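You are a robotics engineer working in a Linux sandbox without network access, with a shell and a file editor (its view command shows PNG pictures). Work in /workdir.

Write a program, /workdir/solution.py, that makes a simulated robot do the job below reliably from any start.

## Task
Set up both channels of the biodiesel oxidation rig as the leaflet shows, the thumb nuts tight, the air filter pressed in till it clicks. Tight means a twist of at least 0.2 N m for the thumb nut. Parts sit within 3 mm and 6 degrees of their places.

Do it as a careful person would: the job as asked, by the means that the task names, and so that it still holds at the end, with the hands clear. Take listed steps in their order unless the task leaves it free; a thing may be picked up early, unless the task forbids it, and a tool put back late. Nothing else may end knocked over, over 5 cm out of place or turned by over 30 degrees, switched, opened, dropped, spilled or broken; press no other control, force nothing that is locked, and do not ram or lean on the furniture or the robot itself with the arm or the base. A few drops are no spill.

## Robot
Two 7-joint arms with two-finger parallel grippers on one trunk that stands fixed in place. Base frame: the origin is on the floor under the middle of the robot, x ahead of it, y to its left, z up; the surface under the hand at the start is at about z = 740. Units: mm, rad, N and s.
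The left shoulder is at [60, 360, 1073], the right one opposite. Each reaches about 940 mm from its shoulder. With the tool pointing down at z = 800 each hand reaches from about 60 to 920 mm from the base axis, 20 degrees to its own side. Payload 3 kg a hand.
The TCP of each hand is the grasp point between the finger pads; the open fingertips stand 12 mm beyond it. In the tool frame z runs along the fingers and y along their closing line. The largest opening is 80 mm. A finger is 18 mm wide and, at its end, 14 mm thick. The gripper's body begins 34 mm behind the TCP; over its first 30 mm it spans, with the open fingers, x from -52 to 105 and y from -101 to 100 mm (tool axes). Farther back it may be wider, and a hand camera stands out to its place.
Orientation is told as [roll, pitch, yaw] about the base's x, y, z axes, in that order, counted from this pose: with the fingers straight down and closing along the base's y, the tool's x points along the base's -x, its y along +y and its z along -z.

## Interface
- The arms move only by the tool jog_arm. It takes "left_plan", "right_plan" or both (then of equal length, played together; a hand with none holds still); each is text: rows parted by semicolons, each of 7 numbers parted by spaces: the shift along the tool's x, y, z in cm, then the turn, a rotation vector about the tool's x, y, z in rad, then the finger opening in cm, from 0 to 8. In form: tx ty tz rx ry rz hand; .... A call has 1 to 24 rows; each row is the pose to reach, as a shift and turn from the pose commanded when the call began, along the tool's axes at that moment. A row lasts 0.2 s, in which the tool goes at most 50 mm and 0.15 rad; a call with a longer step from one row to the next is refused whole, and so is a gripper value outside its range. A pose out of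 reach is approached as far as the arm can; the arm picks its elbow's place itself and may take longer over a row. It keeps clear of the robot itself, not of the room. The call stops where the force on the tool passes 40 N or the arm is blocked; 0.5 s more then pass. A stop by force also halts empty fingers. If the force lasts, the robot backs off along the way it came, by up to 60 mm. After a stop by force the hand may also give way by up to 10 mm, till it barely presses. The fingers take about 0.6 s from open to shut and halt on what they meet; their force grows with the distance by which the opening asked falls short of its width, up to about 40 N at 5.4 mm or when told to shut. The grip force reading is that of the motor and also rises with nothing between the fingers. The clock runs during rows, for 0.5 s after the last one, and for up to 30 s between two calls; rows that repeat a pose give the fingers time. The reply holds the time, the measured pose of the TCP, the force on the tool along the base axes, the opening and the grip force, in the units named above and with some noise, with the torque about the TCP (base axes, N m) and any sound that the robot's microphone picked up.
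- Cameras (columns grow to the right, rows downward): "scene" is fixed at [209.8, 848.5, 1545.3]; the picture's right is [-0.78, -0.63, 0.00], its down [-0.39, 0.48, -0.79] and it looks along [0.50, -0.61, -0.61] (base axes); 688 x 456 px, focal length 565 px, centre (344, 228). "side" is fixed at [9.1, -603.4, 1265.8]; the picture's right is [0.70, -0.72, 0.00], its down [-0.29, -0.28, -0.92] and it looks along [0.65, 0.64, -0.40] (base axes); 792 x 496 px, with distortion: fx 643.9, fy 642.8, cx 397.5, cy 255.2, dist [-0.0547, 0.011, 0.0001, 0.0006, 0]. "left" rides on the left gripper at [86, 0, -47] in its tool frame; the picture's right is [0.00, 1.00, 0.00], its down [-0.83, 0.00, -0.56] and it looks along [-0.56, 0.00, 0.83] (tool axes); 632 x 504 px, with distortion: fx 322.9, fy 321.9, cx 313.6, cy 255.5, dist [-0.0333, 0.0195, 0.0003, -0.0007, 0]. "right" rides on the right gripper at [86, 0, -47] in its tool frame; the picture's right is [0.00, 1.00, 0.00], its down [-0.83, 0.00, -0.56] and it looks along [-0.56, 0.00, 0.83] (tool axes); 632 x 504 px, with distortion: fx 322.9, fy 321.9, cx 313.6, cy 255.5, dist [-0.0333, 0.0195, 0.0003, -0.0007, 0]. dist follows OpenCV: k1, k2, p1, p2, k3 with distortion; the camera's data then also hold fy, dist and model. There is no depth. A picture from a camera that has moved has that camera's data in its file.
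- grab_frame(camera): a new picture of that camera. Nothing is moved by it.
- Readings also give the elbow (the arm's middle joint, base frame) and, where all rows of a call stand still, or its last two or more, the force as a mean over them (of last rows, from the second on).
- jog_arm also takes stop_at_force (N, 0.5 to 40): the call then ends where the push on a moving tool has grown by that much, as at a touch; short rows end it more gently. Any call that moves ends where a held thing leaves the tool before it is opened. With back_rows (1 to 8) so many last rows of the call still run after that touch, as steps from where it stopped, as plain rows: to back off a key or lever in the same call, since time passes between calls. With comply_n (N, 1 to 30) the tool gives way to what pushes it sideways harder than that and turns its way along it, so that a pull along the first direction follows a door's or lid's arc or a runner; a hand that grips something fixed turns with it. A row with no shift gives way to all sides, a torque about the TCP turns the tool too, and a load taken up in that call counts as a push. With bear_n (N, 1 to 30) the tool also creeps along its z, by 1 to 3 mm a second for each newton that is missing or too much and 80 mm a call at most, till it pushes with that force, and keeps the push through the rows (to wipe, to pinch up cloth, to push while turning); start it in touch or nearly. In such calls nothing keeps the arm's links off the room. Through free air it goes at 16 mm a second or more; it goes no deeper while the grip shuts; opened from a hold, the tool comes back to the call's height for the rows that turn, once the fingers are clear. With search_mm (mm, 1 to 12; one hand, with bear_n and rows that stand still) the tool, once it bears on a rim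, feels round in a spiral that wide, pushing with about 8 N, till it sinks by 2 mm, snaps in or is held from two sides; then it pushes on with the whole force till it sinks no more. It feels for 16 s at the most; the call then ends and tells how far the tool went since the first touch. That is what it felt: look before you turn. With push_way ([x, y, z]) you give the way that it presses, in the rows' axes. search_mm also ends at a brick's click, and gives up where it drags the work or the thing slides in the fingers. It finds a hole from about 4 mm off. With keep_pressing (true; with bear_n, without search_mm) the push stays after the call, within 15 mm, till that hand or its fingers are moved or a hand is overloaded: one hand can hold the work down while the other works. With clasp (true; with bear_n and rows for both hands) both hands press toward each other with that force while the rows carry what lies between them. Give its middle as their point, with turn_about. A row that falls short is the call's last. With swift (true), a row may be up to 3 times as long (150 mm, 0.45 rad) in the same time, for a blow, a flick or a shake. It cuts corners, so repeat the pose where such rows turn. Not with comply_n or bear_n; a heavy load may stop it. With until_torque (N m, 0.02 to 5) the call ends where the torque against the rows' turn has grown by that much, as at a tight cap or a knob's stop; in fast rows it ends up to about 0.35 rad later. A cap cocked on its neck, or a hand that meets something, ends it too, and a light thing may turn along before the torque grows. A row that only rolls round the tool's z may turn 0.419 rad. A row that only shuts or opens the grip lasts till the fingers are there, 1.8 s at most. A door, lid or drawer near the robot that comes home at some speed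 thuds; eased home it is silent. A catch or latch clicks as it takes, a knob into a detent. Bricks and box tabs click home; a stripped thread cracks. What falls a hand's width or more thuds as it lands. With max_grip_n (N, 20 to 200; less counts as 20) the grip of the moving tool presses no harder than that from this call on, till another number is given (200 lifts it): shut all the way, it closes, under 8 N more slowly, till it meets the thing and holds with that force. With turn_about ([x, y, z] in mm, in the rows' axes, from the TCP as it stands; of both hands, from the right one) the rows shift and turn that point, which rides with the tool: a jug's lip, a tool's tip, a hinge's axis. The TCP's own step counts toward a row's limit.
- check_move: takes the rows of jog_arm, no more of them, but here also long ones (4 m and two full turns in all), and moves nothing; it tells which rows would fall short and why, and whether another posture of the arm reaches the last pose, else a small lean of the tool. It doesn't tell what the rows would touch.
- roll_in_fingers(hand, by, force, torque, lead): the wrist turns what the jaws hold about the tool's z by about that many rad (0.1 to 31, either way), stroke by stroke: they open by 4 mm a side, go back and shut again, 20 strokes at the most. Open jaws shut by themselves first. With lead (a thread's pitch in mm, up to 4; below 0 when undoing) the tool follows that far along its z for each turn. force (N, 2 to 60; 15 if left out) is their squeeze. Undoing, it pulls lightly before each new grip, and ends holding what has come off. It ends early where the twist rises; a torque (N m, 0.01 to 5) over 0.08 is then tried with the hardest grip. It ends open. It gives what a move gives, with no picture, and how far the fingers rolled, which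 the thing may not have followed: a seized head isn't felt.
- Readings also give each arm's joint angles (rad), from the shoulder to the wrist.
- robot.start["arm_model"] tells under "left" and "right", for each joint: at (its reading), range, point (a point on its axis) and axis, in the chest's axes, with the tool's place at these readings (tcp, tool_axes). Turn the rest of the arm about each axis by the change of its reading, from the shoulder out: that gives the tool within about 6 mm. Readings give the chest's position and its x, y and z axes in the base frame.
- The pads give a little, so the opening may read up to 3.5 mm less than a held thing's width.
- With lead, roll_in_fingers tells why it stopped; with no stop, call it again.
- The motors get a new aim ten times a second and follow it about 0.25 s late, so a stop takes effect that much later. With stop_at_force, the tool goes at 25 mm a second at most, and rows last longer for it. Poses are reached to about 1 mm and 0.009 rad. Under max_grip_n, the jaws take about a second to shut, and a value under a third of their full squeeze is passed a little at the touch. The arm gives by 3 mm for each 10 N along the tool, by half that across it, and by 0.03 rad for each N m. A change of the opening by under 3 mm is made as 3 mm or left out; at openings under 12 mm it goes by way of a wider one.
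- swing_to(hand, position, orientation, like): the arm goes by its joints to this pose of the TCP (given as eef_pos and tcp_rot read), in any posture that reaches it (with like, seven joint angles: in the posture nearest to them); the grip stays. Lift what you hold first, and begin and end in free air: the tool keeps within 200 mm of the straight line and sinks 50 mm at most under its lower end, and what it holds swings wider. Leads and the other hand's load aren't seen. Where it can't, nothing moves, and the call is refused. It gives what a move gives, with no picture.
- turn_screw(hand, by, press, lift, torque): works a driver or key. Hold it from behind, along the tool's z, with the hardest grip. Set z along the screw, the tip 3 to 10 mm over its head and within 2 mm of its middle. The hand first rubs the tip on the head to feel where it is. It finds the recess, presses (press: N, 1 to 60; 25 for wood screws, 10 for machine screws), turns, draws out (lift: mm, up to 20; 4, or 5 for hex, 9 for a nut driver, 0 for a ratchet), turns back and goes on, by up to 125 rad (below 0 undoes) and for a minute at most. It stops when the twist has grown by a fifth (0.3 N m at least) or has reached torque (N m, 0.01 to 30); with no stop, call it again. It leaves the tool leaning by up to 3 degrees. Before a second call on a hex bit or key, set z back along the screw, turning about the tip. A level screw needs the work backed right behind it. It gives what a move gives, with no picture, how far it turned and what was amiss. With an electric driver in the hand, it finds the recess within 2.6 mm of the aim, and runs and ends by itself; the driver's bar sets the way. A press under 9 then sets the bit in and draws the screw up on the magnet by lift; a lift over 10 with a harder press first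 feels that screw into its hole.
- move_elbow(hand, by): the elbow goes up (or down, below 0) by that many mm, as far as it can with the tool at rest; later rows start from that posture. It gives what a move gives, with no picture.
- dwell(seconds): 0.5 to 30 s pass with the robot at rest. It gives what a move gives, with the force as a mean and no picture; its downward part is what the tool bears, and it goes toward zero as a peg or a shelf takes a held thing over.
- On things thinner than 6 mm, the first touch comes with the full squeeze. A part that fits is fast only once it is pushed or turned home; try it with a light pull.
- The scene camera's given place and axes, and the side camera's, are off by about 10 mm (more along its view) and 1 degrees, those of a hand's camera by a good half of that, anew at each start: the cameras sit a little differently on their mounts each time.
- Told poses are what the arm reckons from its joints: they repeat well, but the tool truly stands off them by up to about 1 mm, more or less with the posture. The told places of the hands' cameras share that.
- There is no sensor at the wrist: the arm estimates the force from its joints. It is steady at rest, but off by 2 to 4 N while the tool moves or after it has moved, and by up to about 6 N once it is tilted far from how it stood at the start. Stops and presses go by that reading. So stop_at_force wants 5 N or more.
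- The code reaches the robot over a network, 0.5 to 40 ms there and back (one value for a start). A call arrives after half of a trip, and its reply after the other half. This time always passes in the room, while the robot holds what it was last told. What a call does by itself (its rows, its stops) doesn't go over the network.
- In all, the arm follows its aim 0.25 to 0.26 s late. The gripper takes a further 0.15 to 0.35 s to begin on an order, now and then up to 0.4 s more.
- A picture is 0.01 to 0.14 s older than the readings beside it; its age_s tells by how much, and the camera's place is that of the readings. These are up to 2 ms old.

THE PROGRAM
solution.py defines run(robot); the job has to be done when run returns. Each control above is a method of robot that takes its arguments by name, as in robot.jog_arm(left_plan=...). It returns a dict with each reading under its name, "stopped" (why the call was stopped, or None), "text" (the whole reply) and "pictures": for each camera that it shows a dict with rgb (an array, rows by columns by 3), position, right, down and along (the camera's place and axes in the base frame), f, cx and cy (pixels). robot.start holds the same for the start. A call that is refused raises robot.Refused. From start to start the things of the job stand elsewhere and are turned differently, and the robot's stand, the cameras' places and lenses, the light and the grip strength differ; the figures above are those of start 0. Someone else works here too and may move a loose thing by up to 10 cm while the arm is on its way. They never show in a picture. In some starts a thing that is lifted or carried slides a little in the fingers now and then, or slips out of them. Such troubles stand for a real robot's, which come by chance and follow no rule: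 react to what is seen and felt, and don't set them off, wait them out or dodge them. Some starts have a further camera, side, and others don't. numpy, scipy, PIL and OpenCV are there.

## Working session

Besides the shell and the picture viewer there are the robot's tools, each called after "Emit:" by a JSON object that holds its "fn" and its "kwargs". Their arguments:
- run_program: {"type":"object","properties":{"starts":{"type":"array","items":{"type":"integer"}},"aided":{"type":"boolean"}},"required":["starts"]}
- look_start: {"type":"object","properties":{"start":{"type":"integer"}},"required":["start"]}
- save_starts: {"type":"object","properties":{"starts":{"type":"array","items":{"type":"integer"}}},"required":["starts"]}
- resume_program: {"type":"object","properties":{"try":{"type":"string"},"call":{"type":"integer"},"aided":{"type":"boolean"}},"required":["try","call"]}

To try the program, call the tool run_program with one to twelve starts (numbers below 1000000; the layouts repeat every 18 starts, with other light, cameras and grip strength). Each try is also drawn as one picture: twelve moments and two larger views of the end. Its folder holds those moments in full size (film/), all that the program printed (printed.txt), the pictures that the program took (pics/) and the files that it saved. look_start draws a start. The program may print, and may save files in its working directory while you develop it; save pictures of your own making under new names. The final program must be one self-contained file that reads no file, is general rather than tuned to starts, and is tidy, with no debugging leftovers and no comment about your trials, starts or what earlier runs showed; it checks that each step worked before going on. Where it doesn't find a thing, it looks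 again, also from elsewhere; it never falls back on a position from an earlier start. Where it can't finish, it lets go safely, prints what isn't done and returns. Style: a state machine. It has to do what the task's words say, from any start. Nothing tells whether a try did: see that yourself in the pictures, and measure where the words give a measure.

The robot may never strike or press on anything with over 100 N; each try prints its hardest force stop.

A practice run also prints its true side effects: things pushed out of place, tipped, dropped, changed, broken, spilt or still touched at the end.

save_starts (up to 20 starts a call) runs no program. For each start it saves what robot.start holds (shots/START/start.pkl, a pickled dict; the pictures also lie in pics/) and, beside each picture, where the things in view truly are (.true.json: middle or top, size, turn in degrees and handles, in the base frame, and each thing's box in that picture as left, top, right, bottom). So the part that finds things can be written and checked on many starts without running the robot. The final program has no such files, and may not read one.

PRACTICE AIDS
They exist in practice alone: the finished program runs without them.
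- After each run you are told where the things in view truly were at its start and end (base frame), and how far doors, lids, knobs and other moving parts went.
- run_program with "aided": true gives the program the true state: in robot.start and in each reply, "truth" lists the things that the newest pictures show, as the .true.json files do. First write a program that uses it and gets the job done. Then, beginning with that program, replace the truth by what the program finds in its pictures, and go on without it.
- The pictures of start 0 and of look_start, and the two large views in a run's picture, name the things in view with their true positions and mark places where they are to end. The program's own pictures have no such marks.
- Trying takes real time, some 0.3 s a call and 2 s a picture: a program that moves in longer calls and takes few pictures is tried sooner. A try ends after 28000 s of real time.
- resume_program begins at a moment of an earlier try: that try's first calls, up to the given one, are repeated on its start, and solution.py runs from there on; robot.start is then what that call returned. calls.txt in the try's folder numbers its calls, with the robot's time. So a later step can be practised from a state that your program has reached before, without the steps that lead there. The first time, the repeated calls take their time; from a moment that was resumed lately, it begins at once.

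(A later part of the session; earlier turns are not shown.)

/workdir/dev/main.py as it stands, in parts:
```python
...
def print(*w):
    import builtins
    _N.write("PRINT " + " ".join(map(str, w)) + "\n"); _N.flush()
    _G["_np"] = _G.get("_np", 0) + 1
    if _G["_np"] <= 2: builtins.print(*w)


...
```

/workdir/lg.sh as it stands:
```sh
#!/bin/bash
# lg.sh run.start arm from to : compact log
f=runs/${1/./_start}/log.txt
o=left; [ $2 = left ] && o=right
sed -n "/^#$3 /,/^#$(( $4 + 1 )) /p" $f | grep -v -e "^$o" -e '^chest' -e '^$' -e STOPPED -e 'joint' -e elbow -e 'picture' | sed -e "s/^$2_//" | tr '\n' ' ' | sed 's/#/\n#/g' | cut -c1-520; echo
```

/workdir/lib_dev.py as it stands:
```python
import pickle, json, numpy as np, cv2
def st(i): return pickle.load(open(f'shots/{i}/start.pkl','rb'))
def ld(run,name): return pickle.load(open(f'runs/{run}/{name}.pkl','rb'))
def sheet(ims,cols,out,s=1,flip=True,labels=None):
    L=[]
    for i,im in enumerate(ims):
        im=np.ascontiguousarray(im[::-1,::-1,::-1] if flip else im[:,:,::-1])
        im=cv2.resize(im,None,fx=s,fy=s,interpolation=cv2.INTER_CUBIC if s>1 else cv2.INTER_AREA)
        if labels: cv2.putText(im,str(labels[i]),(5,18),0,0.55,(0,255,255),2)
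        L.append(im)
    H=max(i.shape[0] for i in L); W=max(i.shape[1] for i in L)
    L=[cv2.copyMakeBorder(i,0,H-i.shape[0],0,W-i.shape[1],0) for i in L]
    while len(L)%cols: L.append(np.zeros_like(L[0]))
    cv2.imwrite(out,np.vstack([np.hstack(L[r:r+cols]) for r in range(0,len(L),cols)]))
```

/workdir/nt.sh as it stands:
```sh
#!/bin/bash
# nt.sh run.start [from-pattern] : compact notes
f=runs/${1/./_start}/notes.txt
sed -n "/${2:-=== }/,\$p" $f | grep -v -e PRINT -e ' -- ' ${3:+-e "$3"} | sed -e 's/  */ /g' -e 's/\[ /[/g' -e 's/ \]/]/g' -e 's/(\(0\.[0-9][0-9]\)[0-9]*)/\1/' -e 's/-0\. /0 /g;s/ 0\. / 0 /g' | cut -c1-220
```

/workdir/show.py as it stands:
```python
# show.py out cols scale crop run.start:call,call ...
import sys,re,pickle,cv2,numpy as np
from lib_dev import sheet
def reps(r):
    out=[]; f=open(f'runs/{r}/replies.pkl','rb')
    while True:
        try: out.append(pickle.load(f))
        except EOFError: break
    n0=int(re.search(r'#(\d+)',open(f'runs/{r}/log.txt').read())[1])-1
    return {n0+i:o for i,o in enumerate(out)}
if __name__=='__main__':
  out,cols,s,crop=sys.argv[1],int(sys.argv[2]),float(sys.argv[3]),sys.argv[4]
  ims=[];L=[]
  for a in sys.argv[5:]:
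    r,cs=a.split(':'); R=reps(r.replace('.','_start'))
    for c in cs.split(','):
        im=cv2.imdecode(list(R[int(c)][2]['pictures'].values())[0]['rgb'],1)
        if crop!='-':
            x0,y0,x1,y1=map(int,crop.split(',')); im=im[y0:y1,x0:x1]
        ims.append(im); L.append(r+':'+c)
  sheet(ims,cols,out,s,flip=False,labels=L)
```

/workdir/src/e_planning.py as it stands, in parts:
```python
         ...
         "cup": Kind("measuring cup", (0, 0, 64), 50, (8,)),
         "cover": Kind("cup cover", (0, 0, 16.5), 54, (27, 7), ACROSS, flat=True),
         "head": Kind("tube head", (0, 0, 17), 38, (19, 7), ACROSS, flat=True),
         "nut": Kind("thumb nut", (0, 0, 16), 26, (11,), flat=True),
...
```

View /workdir/runs/015_start10/film.png

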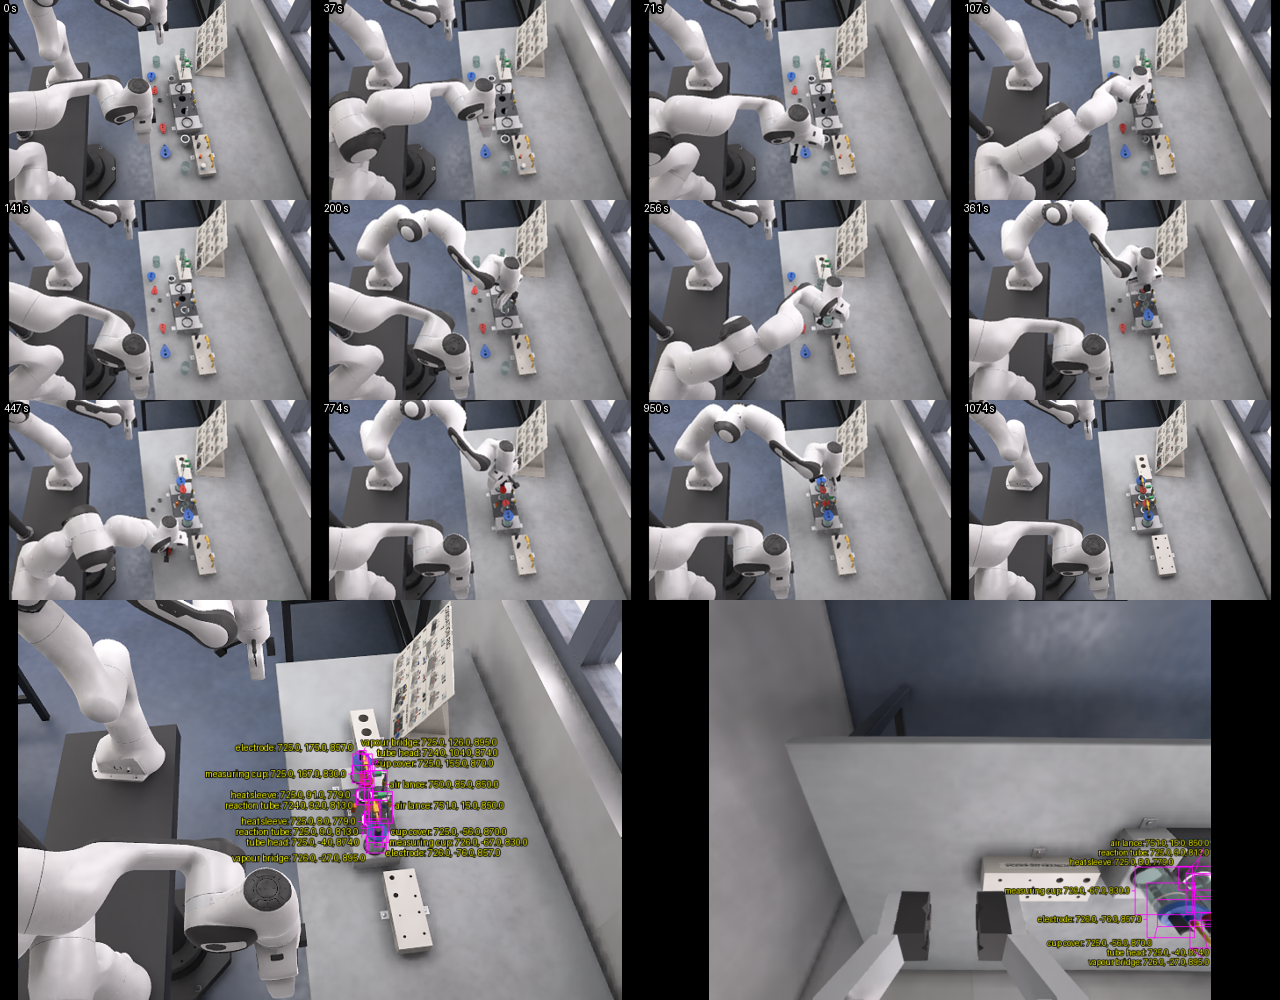

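```bash
cd /workdir && ./nt.sh 015.14 "=== ..'nut', -1" "look" | sed -n '1,/lance/p' | cut -c1-200
```

```text
=== [('nut', -1)] call 212 t=354
 212 plan nut right seat 7.82 [559.04 -5.83 755.91] 0.74 [723.11 -27.62 896.91] 1.57 0.00
 214 refit 0.99 83.00 [0. 0 0.]
 214 located 0.99 [-0.33 0.33 0 0. 0 0.]
 216 down True [-0.23 -0.03 -0.47 0 0. -0.]
 217 gap 25.00 [0.5 -0.4 -0.5]
 218 gripped [0.98] [57.] [0.19 0.53 0.01 0 0. -0.32] [-0.24 0.38 0.23]
 220 in hand 0.87 0.87 [-0.04 0.02 -0.05 -0.1 -0.32 -0.09] [-0.01 0.02 -0.08 -0.09 -0.26 -0.08] 
 221 hover [0.29 0.01 15.36]
 222 lowered True [0.1 -0.02 7.36] [0.9 0.2 1.5]
 223 rolled ['chest axes: [[1.0, 0.0, 0.0], [0.0, 1.0, 0.0], [0.0, 0.0, 1.0]]', 'fingers rolled: 18.675', 'strokes: 7'] [0.64 -0.54 2.25]
 224 rolled ['chest axes: [[1.0, 0.0, 0.0], [0.0, 1.0, 0.0], [0.0, 0.0, 1.0]]', 'fingers rolled: 15.708', 'strokes: 6'] [0.68 -1.2 -1.74]
 225 rolled ['chest axes: [[1.0, 0.0, 0.0], [0.0, 1.0, 0.0], [0.0, 0.0, 1.0]]', 'fingers rolled: 1.292', 'strokes: 2'] [0.73 -0.48 -2.15]
 227 SETBACK 1 search
 229 search ['nut'] [723.92 -28. 885.76]
 229 in hole nut 0.92 [-3.5 -1.77 5.65 0 0.01 0.]
=== [('nut', -1)] call 229 t=522
 229 plan nut right seat 7.82 [719.7 -29.34 902.57] 0.48 [723.11 -27.62 896.91] 1.57 0.00
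 231 refit 0.54 83.00 [0. 0 0.]
 231 located 0.54 [-0.4 0.22 -0.02 0.44 1.5 0.01]
 231 SETBACK 2 search
 233 search ['nut'] [719.65 -29.36 893.57]
 233 in hole nut 0.95 [0.24 0.11 -0.04 0 0 0.]
=== [('nut', -1)] call 233 t=525
 233 plan nut right seat 7.82 [723.33 -27.51 896.87] 1.57 [723.11 -27.62 896.91] 1.57 0.00
 235 refit 0.92 83.00 [0. 0 0.]
 235 located 0.92 [-0.2 0.28 0.01 3.9 0.24 -0.01]
 237 down True [0.06 0.16 0.22 0 0 0.]
 238 gap 24.50 [-0.3 -0.4 0.8]
 239 gripped [0.9] [57.] [0.1 0.48 0.01 0 0. -0.57] [-0.31 0.44 -0.17]
 240 lowered True [-0.36 0.68 0.] [-2.3 0.6 0.8]
 241 rolled ['fingers rolled: 7.173', 'strokes: 6', 'stopped: the twist at the wrist rose to the torque asked for'] [-0.37 -0.5 -0.59]
 244 check 0.93 83.00 [0.02 0.04 0.01 1.56 -0.04 0.]
=== [('nut', 1)] call 244 t=587
 244 plan nut left seat 7.72 [548.45 46.38 755.91] -0.57 [723.77 126.38 896.91] -1.58 0.00
 247 refit 0.98 82.00 [0. 0 0.]
 247 located 0.98 [0.15 -0.1 0 0. 0 0.]
 249 down True [0.09 0.05 0.21 0 0. 0.]
 250 gap 0.00 [0.7 0.1 0.6]
 252 SETBACK 1 approach
 255 refit 0.00 83.00 [6. 3. 0.]
 255 located 0.00 [6. 3. 0 0. 0 0.]
 255 SETBACK 2 search
 257 search ['nut'] [548.6 46.27 746.91]
 257 standing nut 0.99 [599.49 92.05 740. 0 0. 0.] True
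=== [('nut', 1)] call 257 t=604
 257 plan nut left seat 7.72 [599.49 92.05 756.] -0.39 [723.77 126.38 896.91] -1.58 0.00
 259 refit 0.95 82.00 [0. 0 0.]
 259 located 0.95 [-0.09 0.12 0 0. 0 0.]
 261 down True [-0.51 -0.65 -0.25 0 0 0.]
 262 gap 25.00 [-0.5 1.5 -0.6]
 263 gripped [0.88] [57.] [0.71 0.11 0.01 0 0. -0.05] [-0.73 0.47 0.64]
 265 in hand 0.91 0.91 [-0.05 0.03 -0.04 -0.2 -0.18 -0.28] [-0.02 0.03 -0.07 -0.19 -0.04 -0.27] 
 266 hover [-0.24 0.51 15.34]
 267 lowered True [-0.01 -0.5 7.53] [0.1 1.7 -0.5]
 268 rolled ['chest axes: [[1.0, 0.0, 0.0], [0.0, 1.0, 0.0], [0.0, 0.0, 1.0]]', 'fingers rolled: 18.326', 'strokes: 7'] [-1.48 0.24 5.03]
 269 rolled ['chest axes: [[1.0, 0.0, 0.0], [0.0, 1.0, 0.0], [0.0, 0.0, 1.0]]', 'fingers rolled: 15.533', 'strokes: 6'] [-1.43 -0.02 3.13]
 270 rolled ['fingers rolled: 4.468', 'strokes: 4', 'stopped: the twist at the wrist rose to the torque asked for'] [-0.65 -0.62 2.03]
 273 check 0.87 83.00 [-0.07 0.01 -0.08 0.37 -1.27 0.]
=== [('lance', -1)] call 273 t=785
```

```bash
cd /workdir && ./nt.sh 015.10 "=== ..'cover', 1" "look" | sed -n '1,/nut/p' | grep -v -e refit -e hover -e " gap " -e " down "| cut -c1-190
```

```text
=== [('cover', 1)] call 168 t=284
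 168 plan cover left seat 7.12 [568.42 317.83 756.61] 1.37 [725.67 164.85 874.61] 1.57 0.00
 171 located 0.12 [-6.97 4.02 0 0. 0 14.62]
 171 SETBACK 1 search
 173 search ['cover'] [566.21 307.05 751.61]
 173 standing cover 1.00 [617.51 393.19 740. 0 0 -1.79] True
=== [('cover', 1)] call 173 t=294
 173 plan cover left seat 7.12 [617.51 393.19 756.5] 1.35 [725.67 164.85 874.61] 1.57 0.00
 175 located 0.82 [0.54 -0.84 0 0. 0 1.41]
 179 gripped [0.91] [186.] [-0.61 0.11 0.04 0 0. 2.6] [0.76 0.58 0.69]
 181 in hand 0.89 0.90 [0.03 0.04 -0.13 -0.13 -0.74 -0.43] [0.05 0.03 -0.16 -0.07 -0.31 -0.41] 
 183 lowered True [0.11 -0.47 3.86] [-0.8 0.5 1.8]
 184 in hand 0.54 0.89 [-0.11 0.08 0.08 -1.82 -4.33 -4.38] [-0.02 0.02 -0.05 0.02 25.69 0.78] SLID
 185 searched [-1.39 -1.05 -0.44] [-2.1 0.8 0.4] stopped in row 2 (left hand): it sank and bears again, or is held from two sides; the commanded pose is now the measured one
 186 lowered True [-0.46 -1.19 -0.27] [-1.5 1. 0.7]
 189 check 0.90 207.00 [0.48 -0.42 -0.26 -1.03 -0.37 7.58]
=== [('head', 1)] call 189 t=327
 189 plan head left aside 9.58 [576.52 202. 757.11] -0.20 [606.04 290.7 757.11] -0.02 0.00
 192 located 0.99 [-0.33 0.3 0 0. 0 0.33]
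 196 gripped [0.85] [151.] [0.24 1.34 -0.01 0 0. 1.84] [-0.27 -11.88 0.03]
 200 SETBACK 1 choose
=== [('head', 1)] call 200 t=345
 200 plan head left seat 5.90 [606.91 278.87 757.] -1.33 [725.45 89.85 883.11] -1.33 0.00
 202 located 0.98 [-0.08 -0.24 0 0. 0 -4.18]
 206 gripped [0.93] [135.] [-0.15 0 -0.02 0 0. 3.98] [-0.66 0.68 -0.47]
 208 in hand 0.92 0.90 [-0.1 0.01 0.09 -0.16 0.73 -1.37] [-0.08 0.01 0.08 -0.13 1.05 -1.28] 
 210 lowered True [0.34 -0.24 4.17] [0. 0.4 0.4]
 211 in hand 0.86 0.77 [-0.11 0.07 0.05 -1.71 -4.33 -3.15] [-0.08 0.09 0.06 -2.13 -10.33 -2.86] 
 212 searched [1.96 -0.44 3.95] [-1.2 -0.8 0.] stopped in row 2 (left hand): it sank and bears again, or is held from two sides; the commanded pose is now the measured one
 215 check 0.81 153.00 [-0.47 -0.28 3.66 0.34 -8.46 1.97]
 215 SETBACK 2 search
 217 search ['head'] [725.75 101.81 877.37]
 217 in hole head 0.97 [-1.37 -2.09 0.77 -0.01 0 -0.01]
=== [('head', 1)] call 217 t=371
 217 plan head left aside 1.36 [726.8 91.2 883.39] -1.39 [605.45 280.93 756.63] -1.37 0.40
 219 located 0.67 [-2.94 0.85 0.03 -5.46 -11.38 30.61]
 219 SETBACK 3 choose
=== [('head', 1)] call 219 t=375
 219 plan head left aside 1.67 [725.87 87.07 883.42] -1.31 [605.58 279.93 756.63] -1.32 0.40
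 221 located 0.72 [0.32 -0.29 0.01 -5.37 -1.29 -11.18]
 225 gripped [0.17] [125.] [0.22 -0.04 0.01 -2.18 0.98 -13.32] [-2.03 0.44 0.37]
 229 SETBACK 4 choose
=== [('head', 1)] call 229 t=390
 229 plan head left seat 5.90 [606.77 278.26 757.] -1.35 [725.45 89.85 883.11] -1.33 0.00
 232 located 0.98 [4.08 0.64 0 0. 0 22.76]
 232 SETBACK 5 choose
=== [('head', 1)] call 232 t=392
 232 plan head left seat 5.90 [606.19 282.34 757.] -1.32 [725.45 89.85 883.11] -1.33 0.00
 234 located 0.98 [0.06 -0.09 0 0. 0 0.25]
 238 gripped [0.9] [135.] [0.37 0.45 -0.03 0 0. 8.16] [-0.13 0.69 -0.33]
 240 in hand 0.91 0.91 [-0.09 0.02 0.14 -0.31 2.6 -0.83] [-0.08 0.02 0.15 -0.19 3.36 -0.77] 
 242 lowered True [0.41 0.06 6.74] [0. 0.3 0.7]
 243 in hand 0.72 0.63 [-0.17 0.1 0.03 -3.39 -6.34 -5.36] [-0.1 0.12 0.02 -3.11 -13.4 -4.81] 
 244 searched [-1.25 -0.46 -0.03] [0.4 -0.6 0.] stopped in row 2 (left hand): it sank and bears again, or is held from two sides; the commanded pose is now the measured one
 245 lowered True [-0.42 -0.47 -0.23] [-1.2 0.5 -0.2]
 248 check 0.94 153.00 [-0.1 0.78 -0.19 -2.65 -0.47 -12.67]
=== [('head', -1)] call 248 t=421
 248 plan head right aside 9.60 [593.07 -65.13 757.11] -0.04 [604.62 -194.3 757.11] -0.02 0.00
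 251 located 1.00 [-0.11 -0.35 0 0. 0 -0.62]
 255 gripped [0.96] [152.] [0.15 -0.66 -0.01 0 0. 10.65] [1.15 12.54 -0.03]
 259 SETBACK 1 choose
=== [('head', -1)] call 259 t=439
 259 plan head right seat 6.14 [603.81 -181.54 757.] 1.34 [725.21 5.85 883.11] 1.33 0.00
 261 located 0.99 [0. 0.96 0 0. 0 -6.05]
 265 gripped [0.86] [135.] [0.41 -0.27 -0.02 0 0. -9.52] [1.22 -0.05 0.05]
 267 in hand 0.86 0.85 [-0.08 -0.01 0.06 -0.11 -0.73 -0.85] [-0.06 -0.01 0.06 -0.1 -1. -1.] 
 269 lowered True [0.16 -0.39 3.97] [0.6 -1.6 1.]
 270 in hand 0.87 0.84 [-0.08 -0.01 0 -0.51 -3.97 -1.62] [-0.04 -0.02 -0.01 -0.42 -7.27 -1.62] 
 271 searched [0.92 -0.31 3.7] [1.4 -4.3 0.7] stopped in row 2 (right hand): it sank and bears again, or is held from two sides; the commanded pose is now the measured one
 274 check 0.70 152.00 [-0.3 0.16 3.43 2.15 -3.82 3.21]
 274 SETBACK 2 search
 276 search ['head'] [725.36 -6.32 877.08]
 276 in hole head 0.95 [-1.23 1.61 0.64 0.01 0 0.03]
=== [('head', -1)] call 276 t=465
 276 plan head right aside 4.63 [726.5 6.6 883.74] 1.31 [604.52 -182.26 757.11] 1.28 0.00
 278 located 0.76 [-1.03 -0.95 0.03 1.75 -4.15 -27.48]
 282 gripped [0.43] [119.] [0.37 1.37 0.02 -7.76 -1.68 16.75] [-1.72 0.62 0.5]
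 286 SETBACK 3 choose
=== [('head', -1)] call 286 t=481
 286 plan head right seat 6.14 [604.67 -180.7 757.] 1.35 [725.21 5.85 883.11] 1.33 0.00
 289 located 0.99 [3.42 -0.18 0 0. 0 -25.54]
 289 SETBACK 4 choose
=== [('head', -1)] call 289 t=484
 289 plan head right seat 6.14 [604.55 -184.12 757.] 1.32 [725.21 5.85 883.11] 1.33 0.00
 291 located 0.99 [0.13 -0.16 0 0. 0 -0.89]
 295 gripped [0.84] [135.] [0.04 -0.22 -0.02 0 0. -10.58] [0.65 -0.06 0.26]
 297 in hand 0.87 0.87 [-0.09 0.01 0.08 -0.24 -0.56 -0.67] [-0.07 0.01 0.08 -0.21 -0.63 -1.03] 
 299 lowered True [-0.11 0.12 -0.03] [-2.7 -2.4 0.7]
 302 check 0.99 152.00 [-0.22 0.29 -0.03 -2.4 -4.06 3.52]
=== [('nut', -1)] call 302 t=501
```

```bash
cd /workdir && cat ins.py; python3 ins.py 011,012,015 head,cover | cut -c1-200
```

```text
import sys,glob,re
for d in sorted(sum([glob.glob(f'runs/{r}_start*') for r in sys.argv[1].split(',')],[])):
    cur=None; out={}
    for l in open(d+'/notes.txt'):
        m=re.match(r"=== \[\('(\w+)', (-?\d)\)\]",l)
        if m: cur=m[1]+m[2]; continue
        if cur and any(cur.startswith(k) for k in sys.argv[2].split(',')):
            m=re.match(r"\s*(\d+) (lowered \w+|searched) \[(.*?)\]",l)
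            if m:
                v=[float(x) for x in m[3].split()]
                out.setdefault(cur,[]).append(("L%s:%.0f"%(m[1],v[2])) if m[2][0]=='l' else "S(%.1f,%.1f,%.0f)"%tuple(v))
    print(d[5:],{k:' '.join(v[:7]) for k,v in out.items() if len(v)>1},'clean:',sum(len(v)==1 for v in out.values()))
011_start13 {'cover1': 'L168:4 S(0.2,0.1,0) L171:0', 'head1': 'L184:4 S(-0.5,-0.3,-1) L187:-1', 'head-1': 'L201:4 S(0.1,-0.5,-0) L204:-0'} clean: 1
011_start14 {'cover1': 'L167:4 S(-0.8,0.3,-0) L170:-0', 'head1': 'L184:4 S(1.2,-0.3,-0) L187:-0', 'head-1': 'L211:4 S(1.1,0.2,3) L218:-0'} clean: 1
011_start5 {'head1': 'L184:4 S(0.2,-0.4,0) L187:0', 'head-1': 'L201:4 S(-0.7,-0.7,4) L208:4'} clean: 2
011_start6 {'head-1': 'L208:4 S(-0.8,-0.9,4) L215:3'} clean: 3
012_start1 {'cover-1': 'L192:4 S(0.9,-1.1,3)', 'cover1': 'L208:4 S(-1.8,0.5,-0) L211:-0', 'head1': 'L224:4 S(0.2,0.0,0) L227:0', 'head-1': 'L251:4 S(0.1,-0.6,4)'} clean: 0
012_start10 {} clean: 0
012_start11 {} clean: 0
012_start12 {'cover-1': 'L155:3 S(1.1,-0.3,-0) L158:-0', 'cover1': 'L172:4 S(-1.6,1.1,-0) L175:-1', 'head1': 'L199:4 S(-0.4,0.0,2) L202:-0', 'head-1': 'L226:3 S(1.8,-0.2,-1) L229:-1'} clean: 0
012_start16 {'cover-1': 'L156:3 S(-1.0,-0.6,-0) L159:-1', 'head1': 'L206:3 S(-1.1,-0.5,3)', 'head-1': 'L222:4 S(-0.6,0.1,2) L225:-0'} clean: 1
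012_start17 {'cover-1': 'L158:4 S(0.2,-0.7,0) L161:0', 'head1': 'L199:4 S(0.6,0.2,0) L202:0'} clean: 2
012_start2 {} clean: 0
012_start7 {'cover-1': 'L156:4 S(-0.2,0.1,-0) L159:-0', 'head1': 'L186:4 S(0.8,0.6,-0) L189:-0', 'head-1': 'L213:7 S(1.0,1.1,3) L216:4 S(-2.1,0.5,-1) L219:-1'} clean: 1
015_start1 {'head1': 'L183:4 S(-1.2,-1.1,-0) L186:-0'} clean: 3
015_start10 {'cover1': 'L183:4 S(-1.4,-1.1,-0) L186:-0', 'head1': 'L210:4 S(2.0,-0.4,4) L242:7 S(-1.2,-0.5,-0) L245:-0', 'head-1': 'L269:4 S(0.9,-0.3,4) L299:-0'} clean: 1
015_start14 {'head1': 'L181:4 S(1.6,-0.7,4)', 'head-1': 'L207:4 S(1.8,0.2,4)'} clean: 2
015_start15 {'cover-1': 'L154:4 S(-0.6,-0.8,0) L157:0', 'cover1': 'L171:4 S(1.0,-0.3,-0) L174:-0', 'head1': 'L188:7 S(-0.1,0.6,4) L191:4 S(-1.1,-1.3,-1) L194:-0', 'head-1': 'L218:4 S(1.2,0.2,4)'} clea
```

```bash
cd /workdir && python3 show.py v/a.png 3 2 190,170,440,400 015.10:211,215,248,270,274,302 && ./lg.sh 015.10 left 210 214
```

```text
#210 jog_arm {'left_plan': '16 rows .. -0.01427 -0.00635 2.81081 0.00028 -0.00007 -0.00054 0.00000', 'stop_at_force': 8} time_s: 361.4 eef_pos: [724.7, 92.0, 886.8] tcp_rot: [0.0, 0.002, -1.344] force: [0.0, 0.4, 0.4] wrist_torque: [-0.1, -0.26, 0.1] finger_gap: 36.7 grasp_force: 44.4 stopped in row 14 (left hand): the force on the tool changed by as much as was asked; the commanded pose now lies on the row's line, as far along as the tool got 
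#211 grab_frame {'camera': 'left'} taken 
#212 jog_arm {'left_plan': '2 rows .. -0.00009 -0.00000 -0.00111 0.00000 -0.00000 -0.00000 0.00000', 'bear_n': 10, 'search_mm': 5, 'push_way': [np.float64(-0.0017538757306961145), np.float64(-0.0003121251160884021), np.float64(1.0000062612772123)]} time_s: 366.2 eef_pos: [726.1, 91.8, 886.6] tcp_rot: [0.009, -0.004, -1.311] force: [-1.2, -0.8, 0.0] mean force: [-1.64, 1.33, 7.94] wrist_torque: [-0.02, -0.36, 0.11] finger_gap: 36.7 grasp_force: 44.2 the left tool went since the first touch: [1.1, 0.0, -0.1] stopped 
#213 jog_arm {'left_plan': '3 rows .. -0.00010 0.00001 -0.00111 0.00000 -0.00000 0.00000 4.30000'} time_s: 367.6 eef_pos: [726.1, 91.7, 886.6] tcp_rot: [0.009, -0.004, -1.311] force: [-0.9, -0.9, -0.7] mean force: [-0.93, -0.9, -0.63] wrist_torque: [-0.04, -0.37, 0.11] finger_gap: 42.8 grasp_force: 0.1 
#214 jog_arm {'left_plan': '4 rows .. -0.01961 0.03943 -4.50098 0.00000 0.00000 -0.00000 4.30000'} time_s: 368.9 eef_pos: [726.0, 91.8, 931.6] tcp_rot: [0.009, -0.004, -1.309] force: [-0.2, 0.5, -1.0] wrist_torque: [-0.02, -0.16, 0.1] finger_gap: 42.8 grasp_force: 0.1 
#215 grab_frame {'camera': 'left'} 
```

View /workdir/v/a.png

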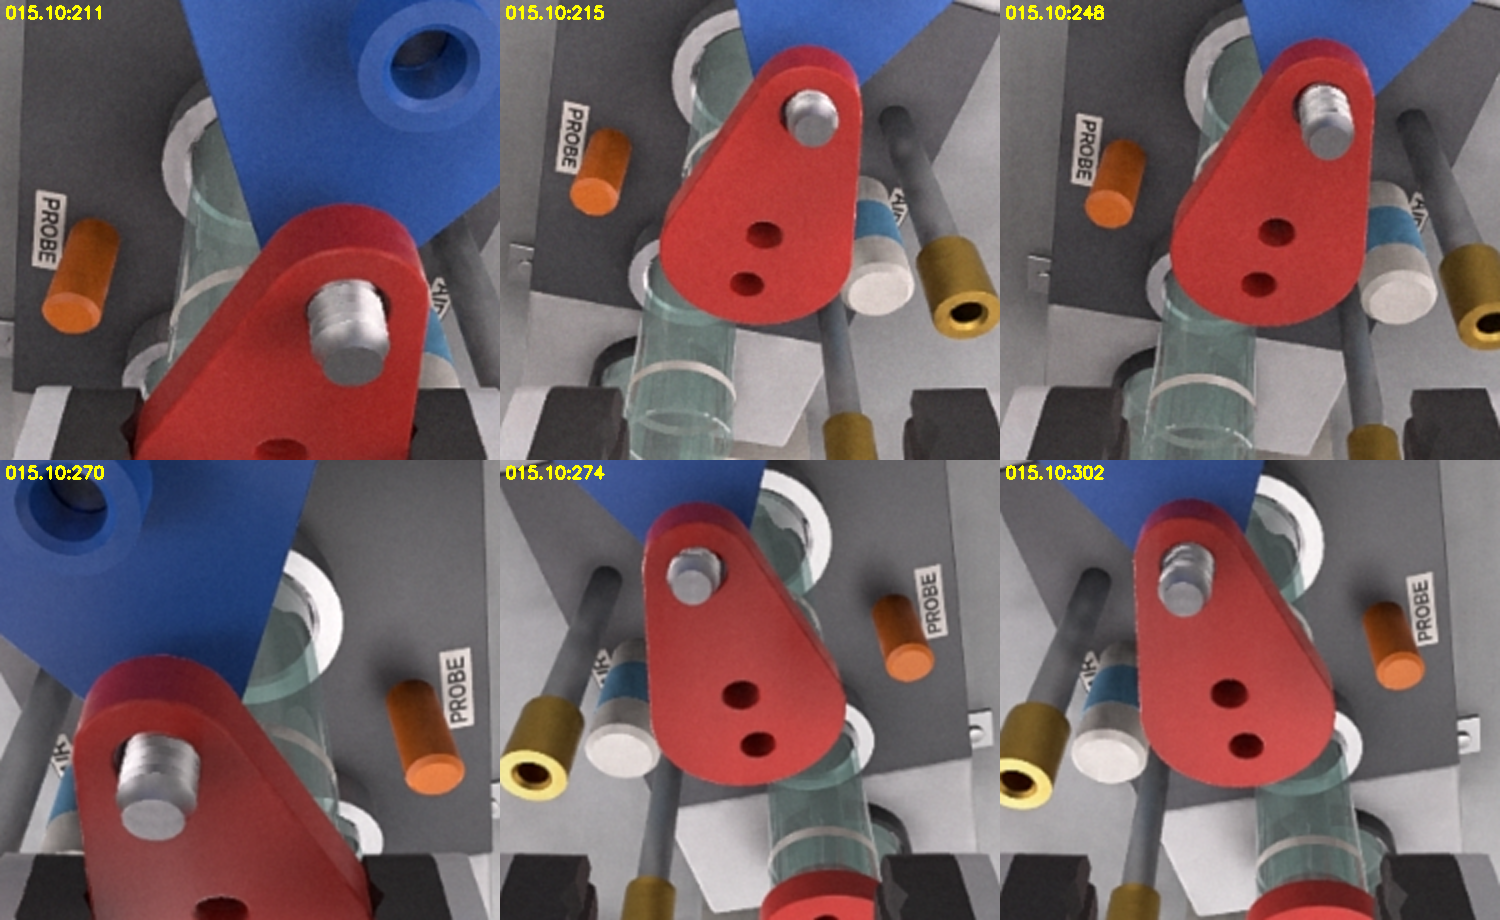

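```bash
cd /workdir && grep -h DROP runs/014_start*/notes.txt | grep -e head -e cover | cut -c1-90 | head -3; python3 - <<'EOF'
from show import *
import numpy as np
out=[]
for r in ('014_start0','014_start3','014_start8','014_start5'):
    try: R=reps(r)
    except Exception as e: continue
    for c,(n,kw,o) in R.items():
        if n=='grab_frame':
            for t in o.get('truth',[]):
                if t['name'] in('tube head','cup cover') and t.get('tilt',0)>60: out.append((r,c,t['name'],round(t['tilt'])))
print(out[:40])
EOF
grep -n "grab_frame" runs/012_start10/log.txt | tail -12 | cut -c1-50 | tr '\n' ' '
```

```text
 126 DROP cover 68.94 [582.94 277.38 760.  ] 
 160 DROP cover 73.59 [578.46 348.32 760.  ] 
 127 DROP head 77.88 [554.49 -50.48 760.  ] 
[]
10283:#692 grab_frame {'camera': 'right'} 10310:#694 grab_frame {'camera': 'right'} 10337:#696 grab_frame {'camera': 'right'} 10364:#698 grab_frame {'camera': 'right'} 10414:#701 grab_frame {'camera': 'left'} 10441:#703 grab_frame {'camera': 'left'} 10468:#705 grab_frame {'camera': 'left'} 10495:#707 grab_frame {'camera': 'left'} 10522:#709 grab_frame {'camera': 'left'} 10549:#711 grab_frame {'camera': 'left'} 10599:#714 grab_frame {'camera': 'right'} 10626:#716 grab_frame {'camera': 'right'} 
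```

```bash
cd /workdir && python3 - <<'EOF'
from show import *
import numpy as np
R=reps('012_start10'); ims=[];L=[]
for c,(n,kw,o) in R.items():
    if n=='grab_frame' and 156<c<185:
        im=cv2.imdecode(list(o['pictures'].values())[0]['rgb'],1)
        hsv=cv2.cvtColor(im,cv2.COLOR_RGB2HSV); m=(abs(hsv[...,0].astype(int)-110)<6)&(hsv[...,1]>150)
        k,lab,st,cen=cv2.connectedComponentsWithStats(m.astype(np.uint8))
        for i in np.argsort(-st[1:,4])[:2]+1:
            x,y=cen[i].astype(int)
            if st[i,4]>1500 and 70<x<560 and 70<y<430: ims.append(im[y-70:y+70,x-70:x+70]); L.append(str(c))
sheet(ims[:8],4,'v/a.png',2.5,flip=False,labels=L[:8])
EOF
```

```text
(no output)
```

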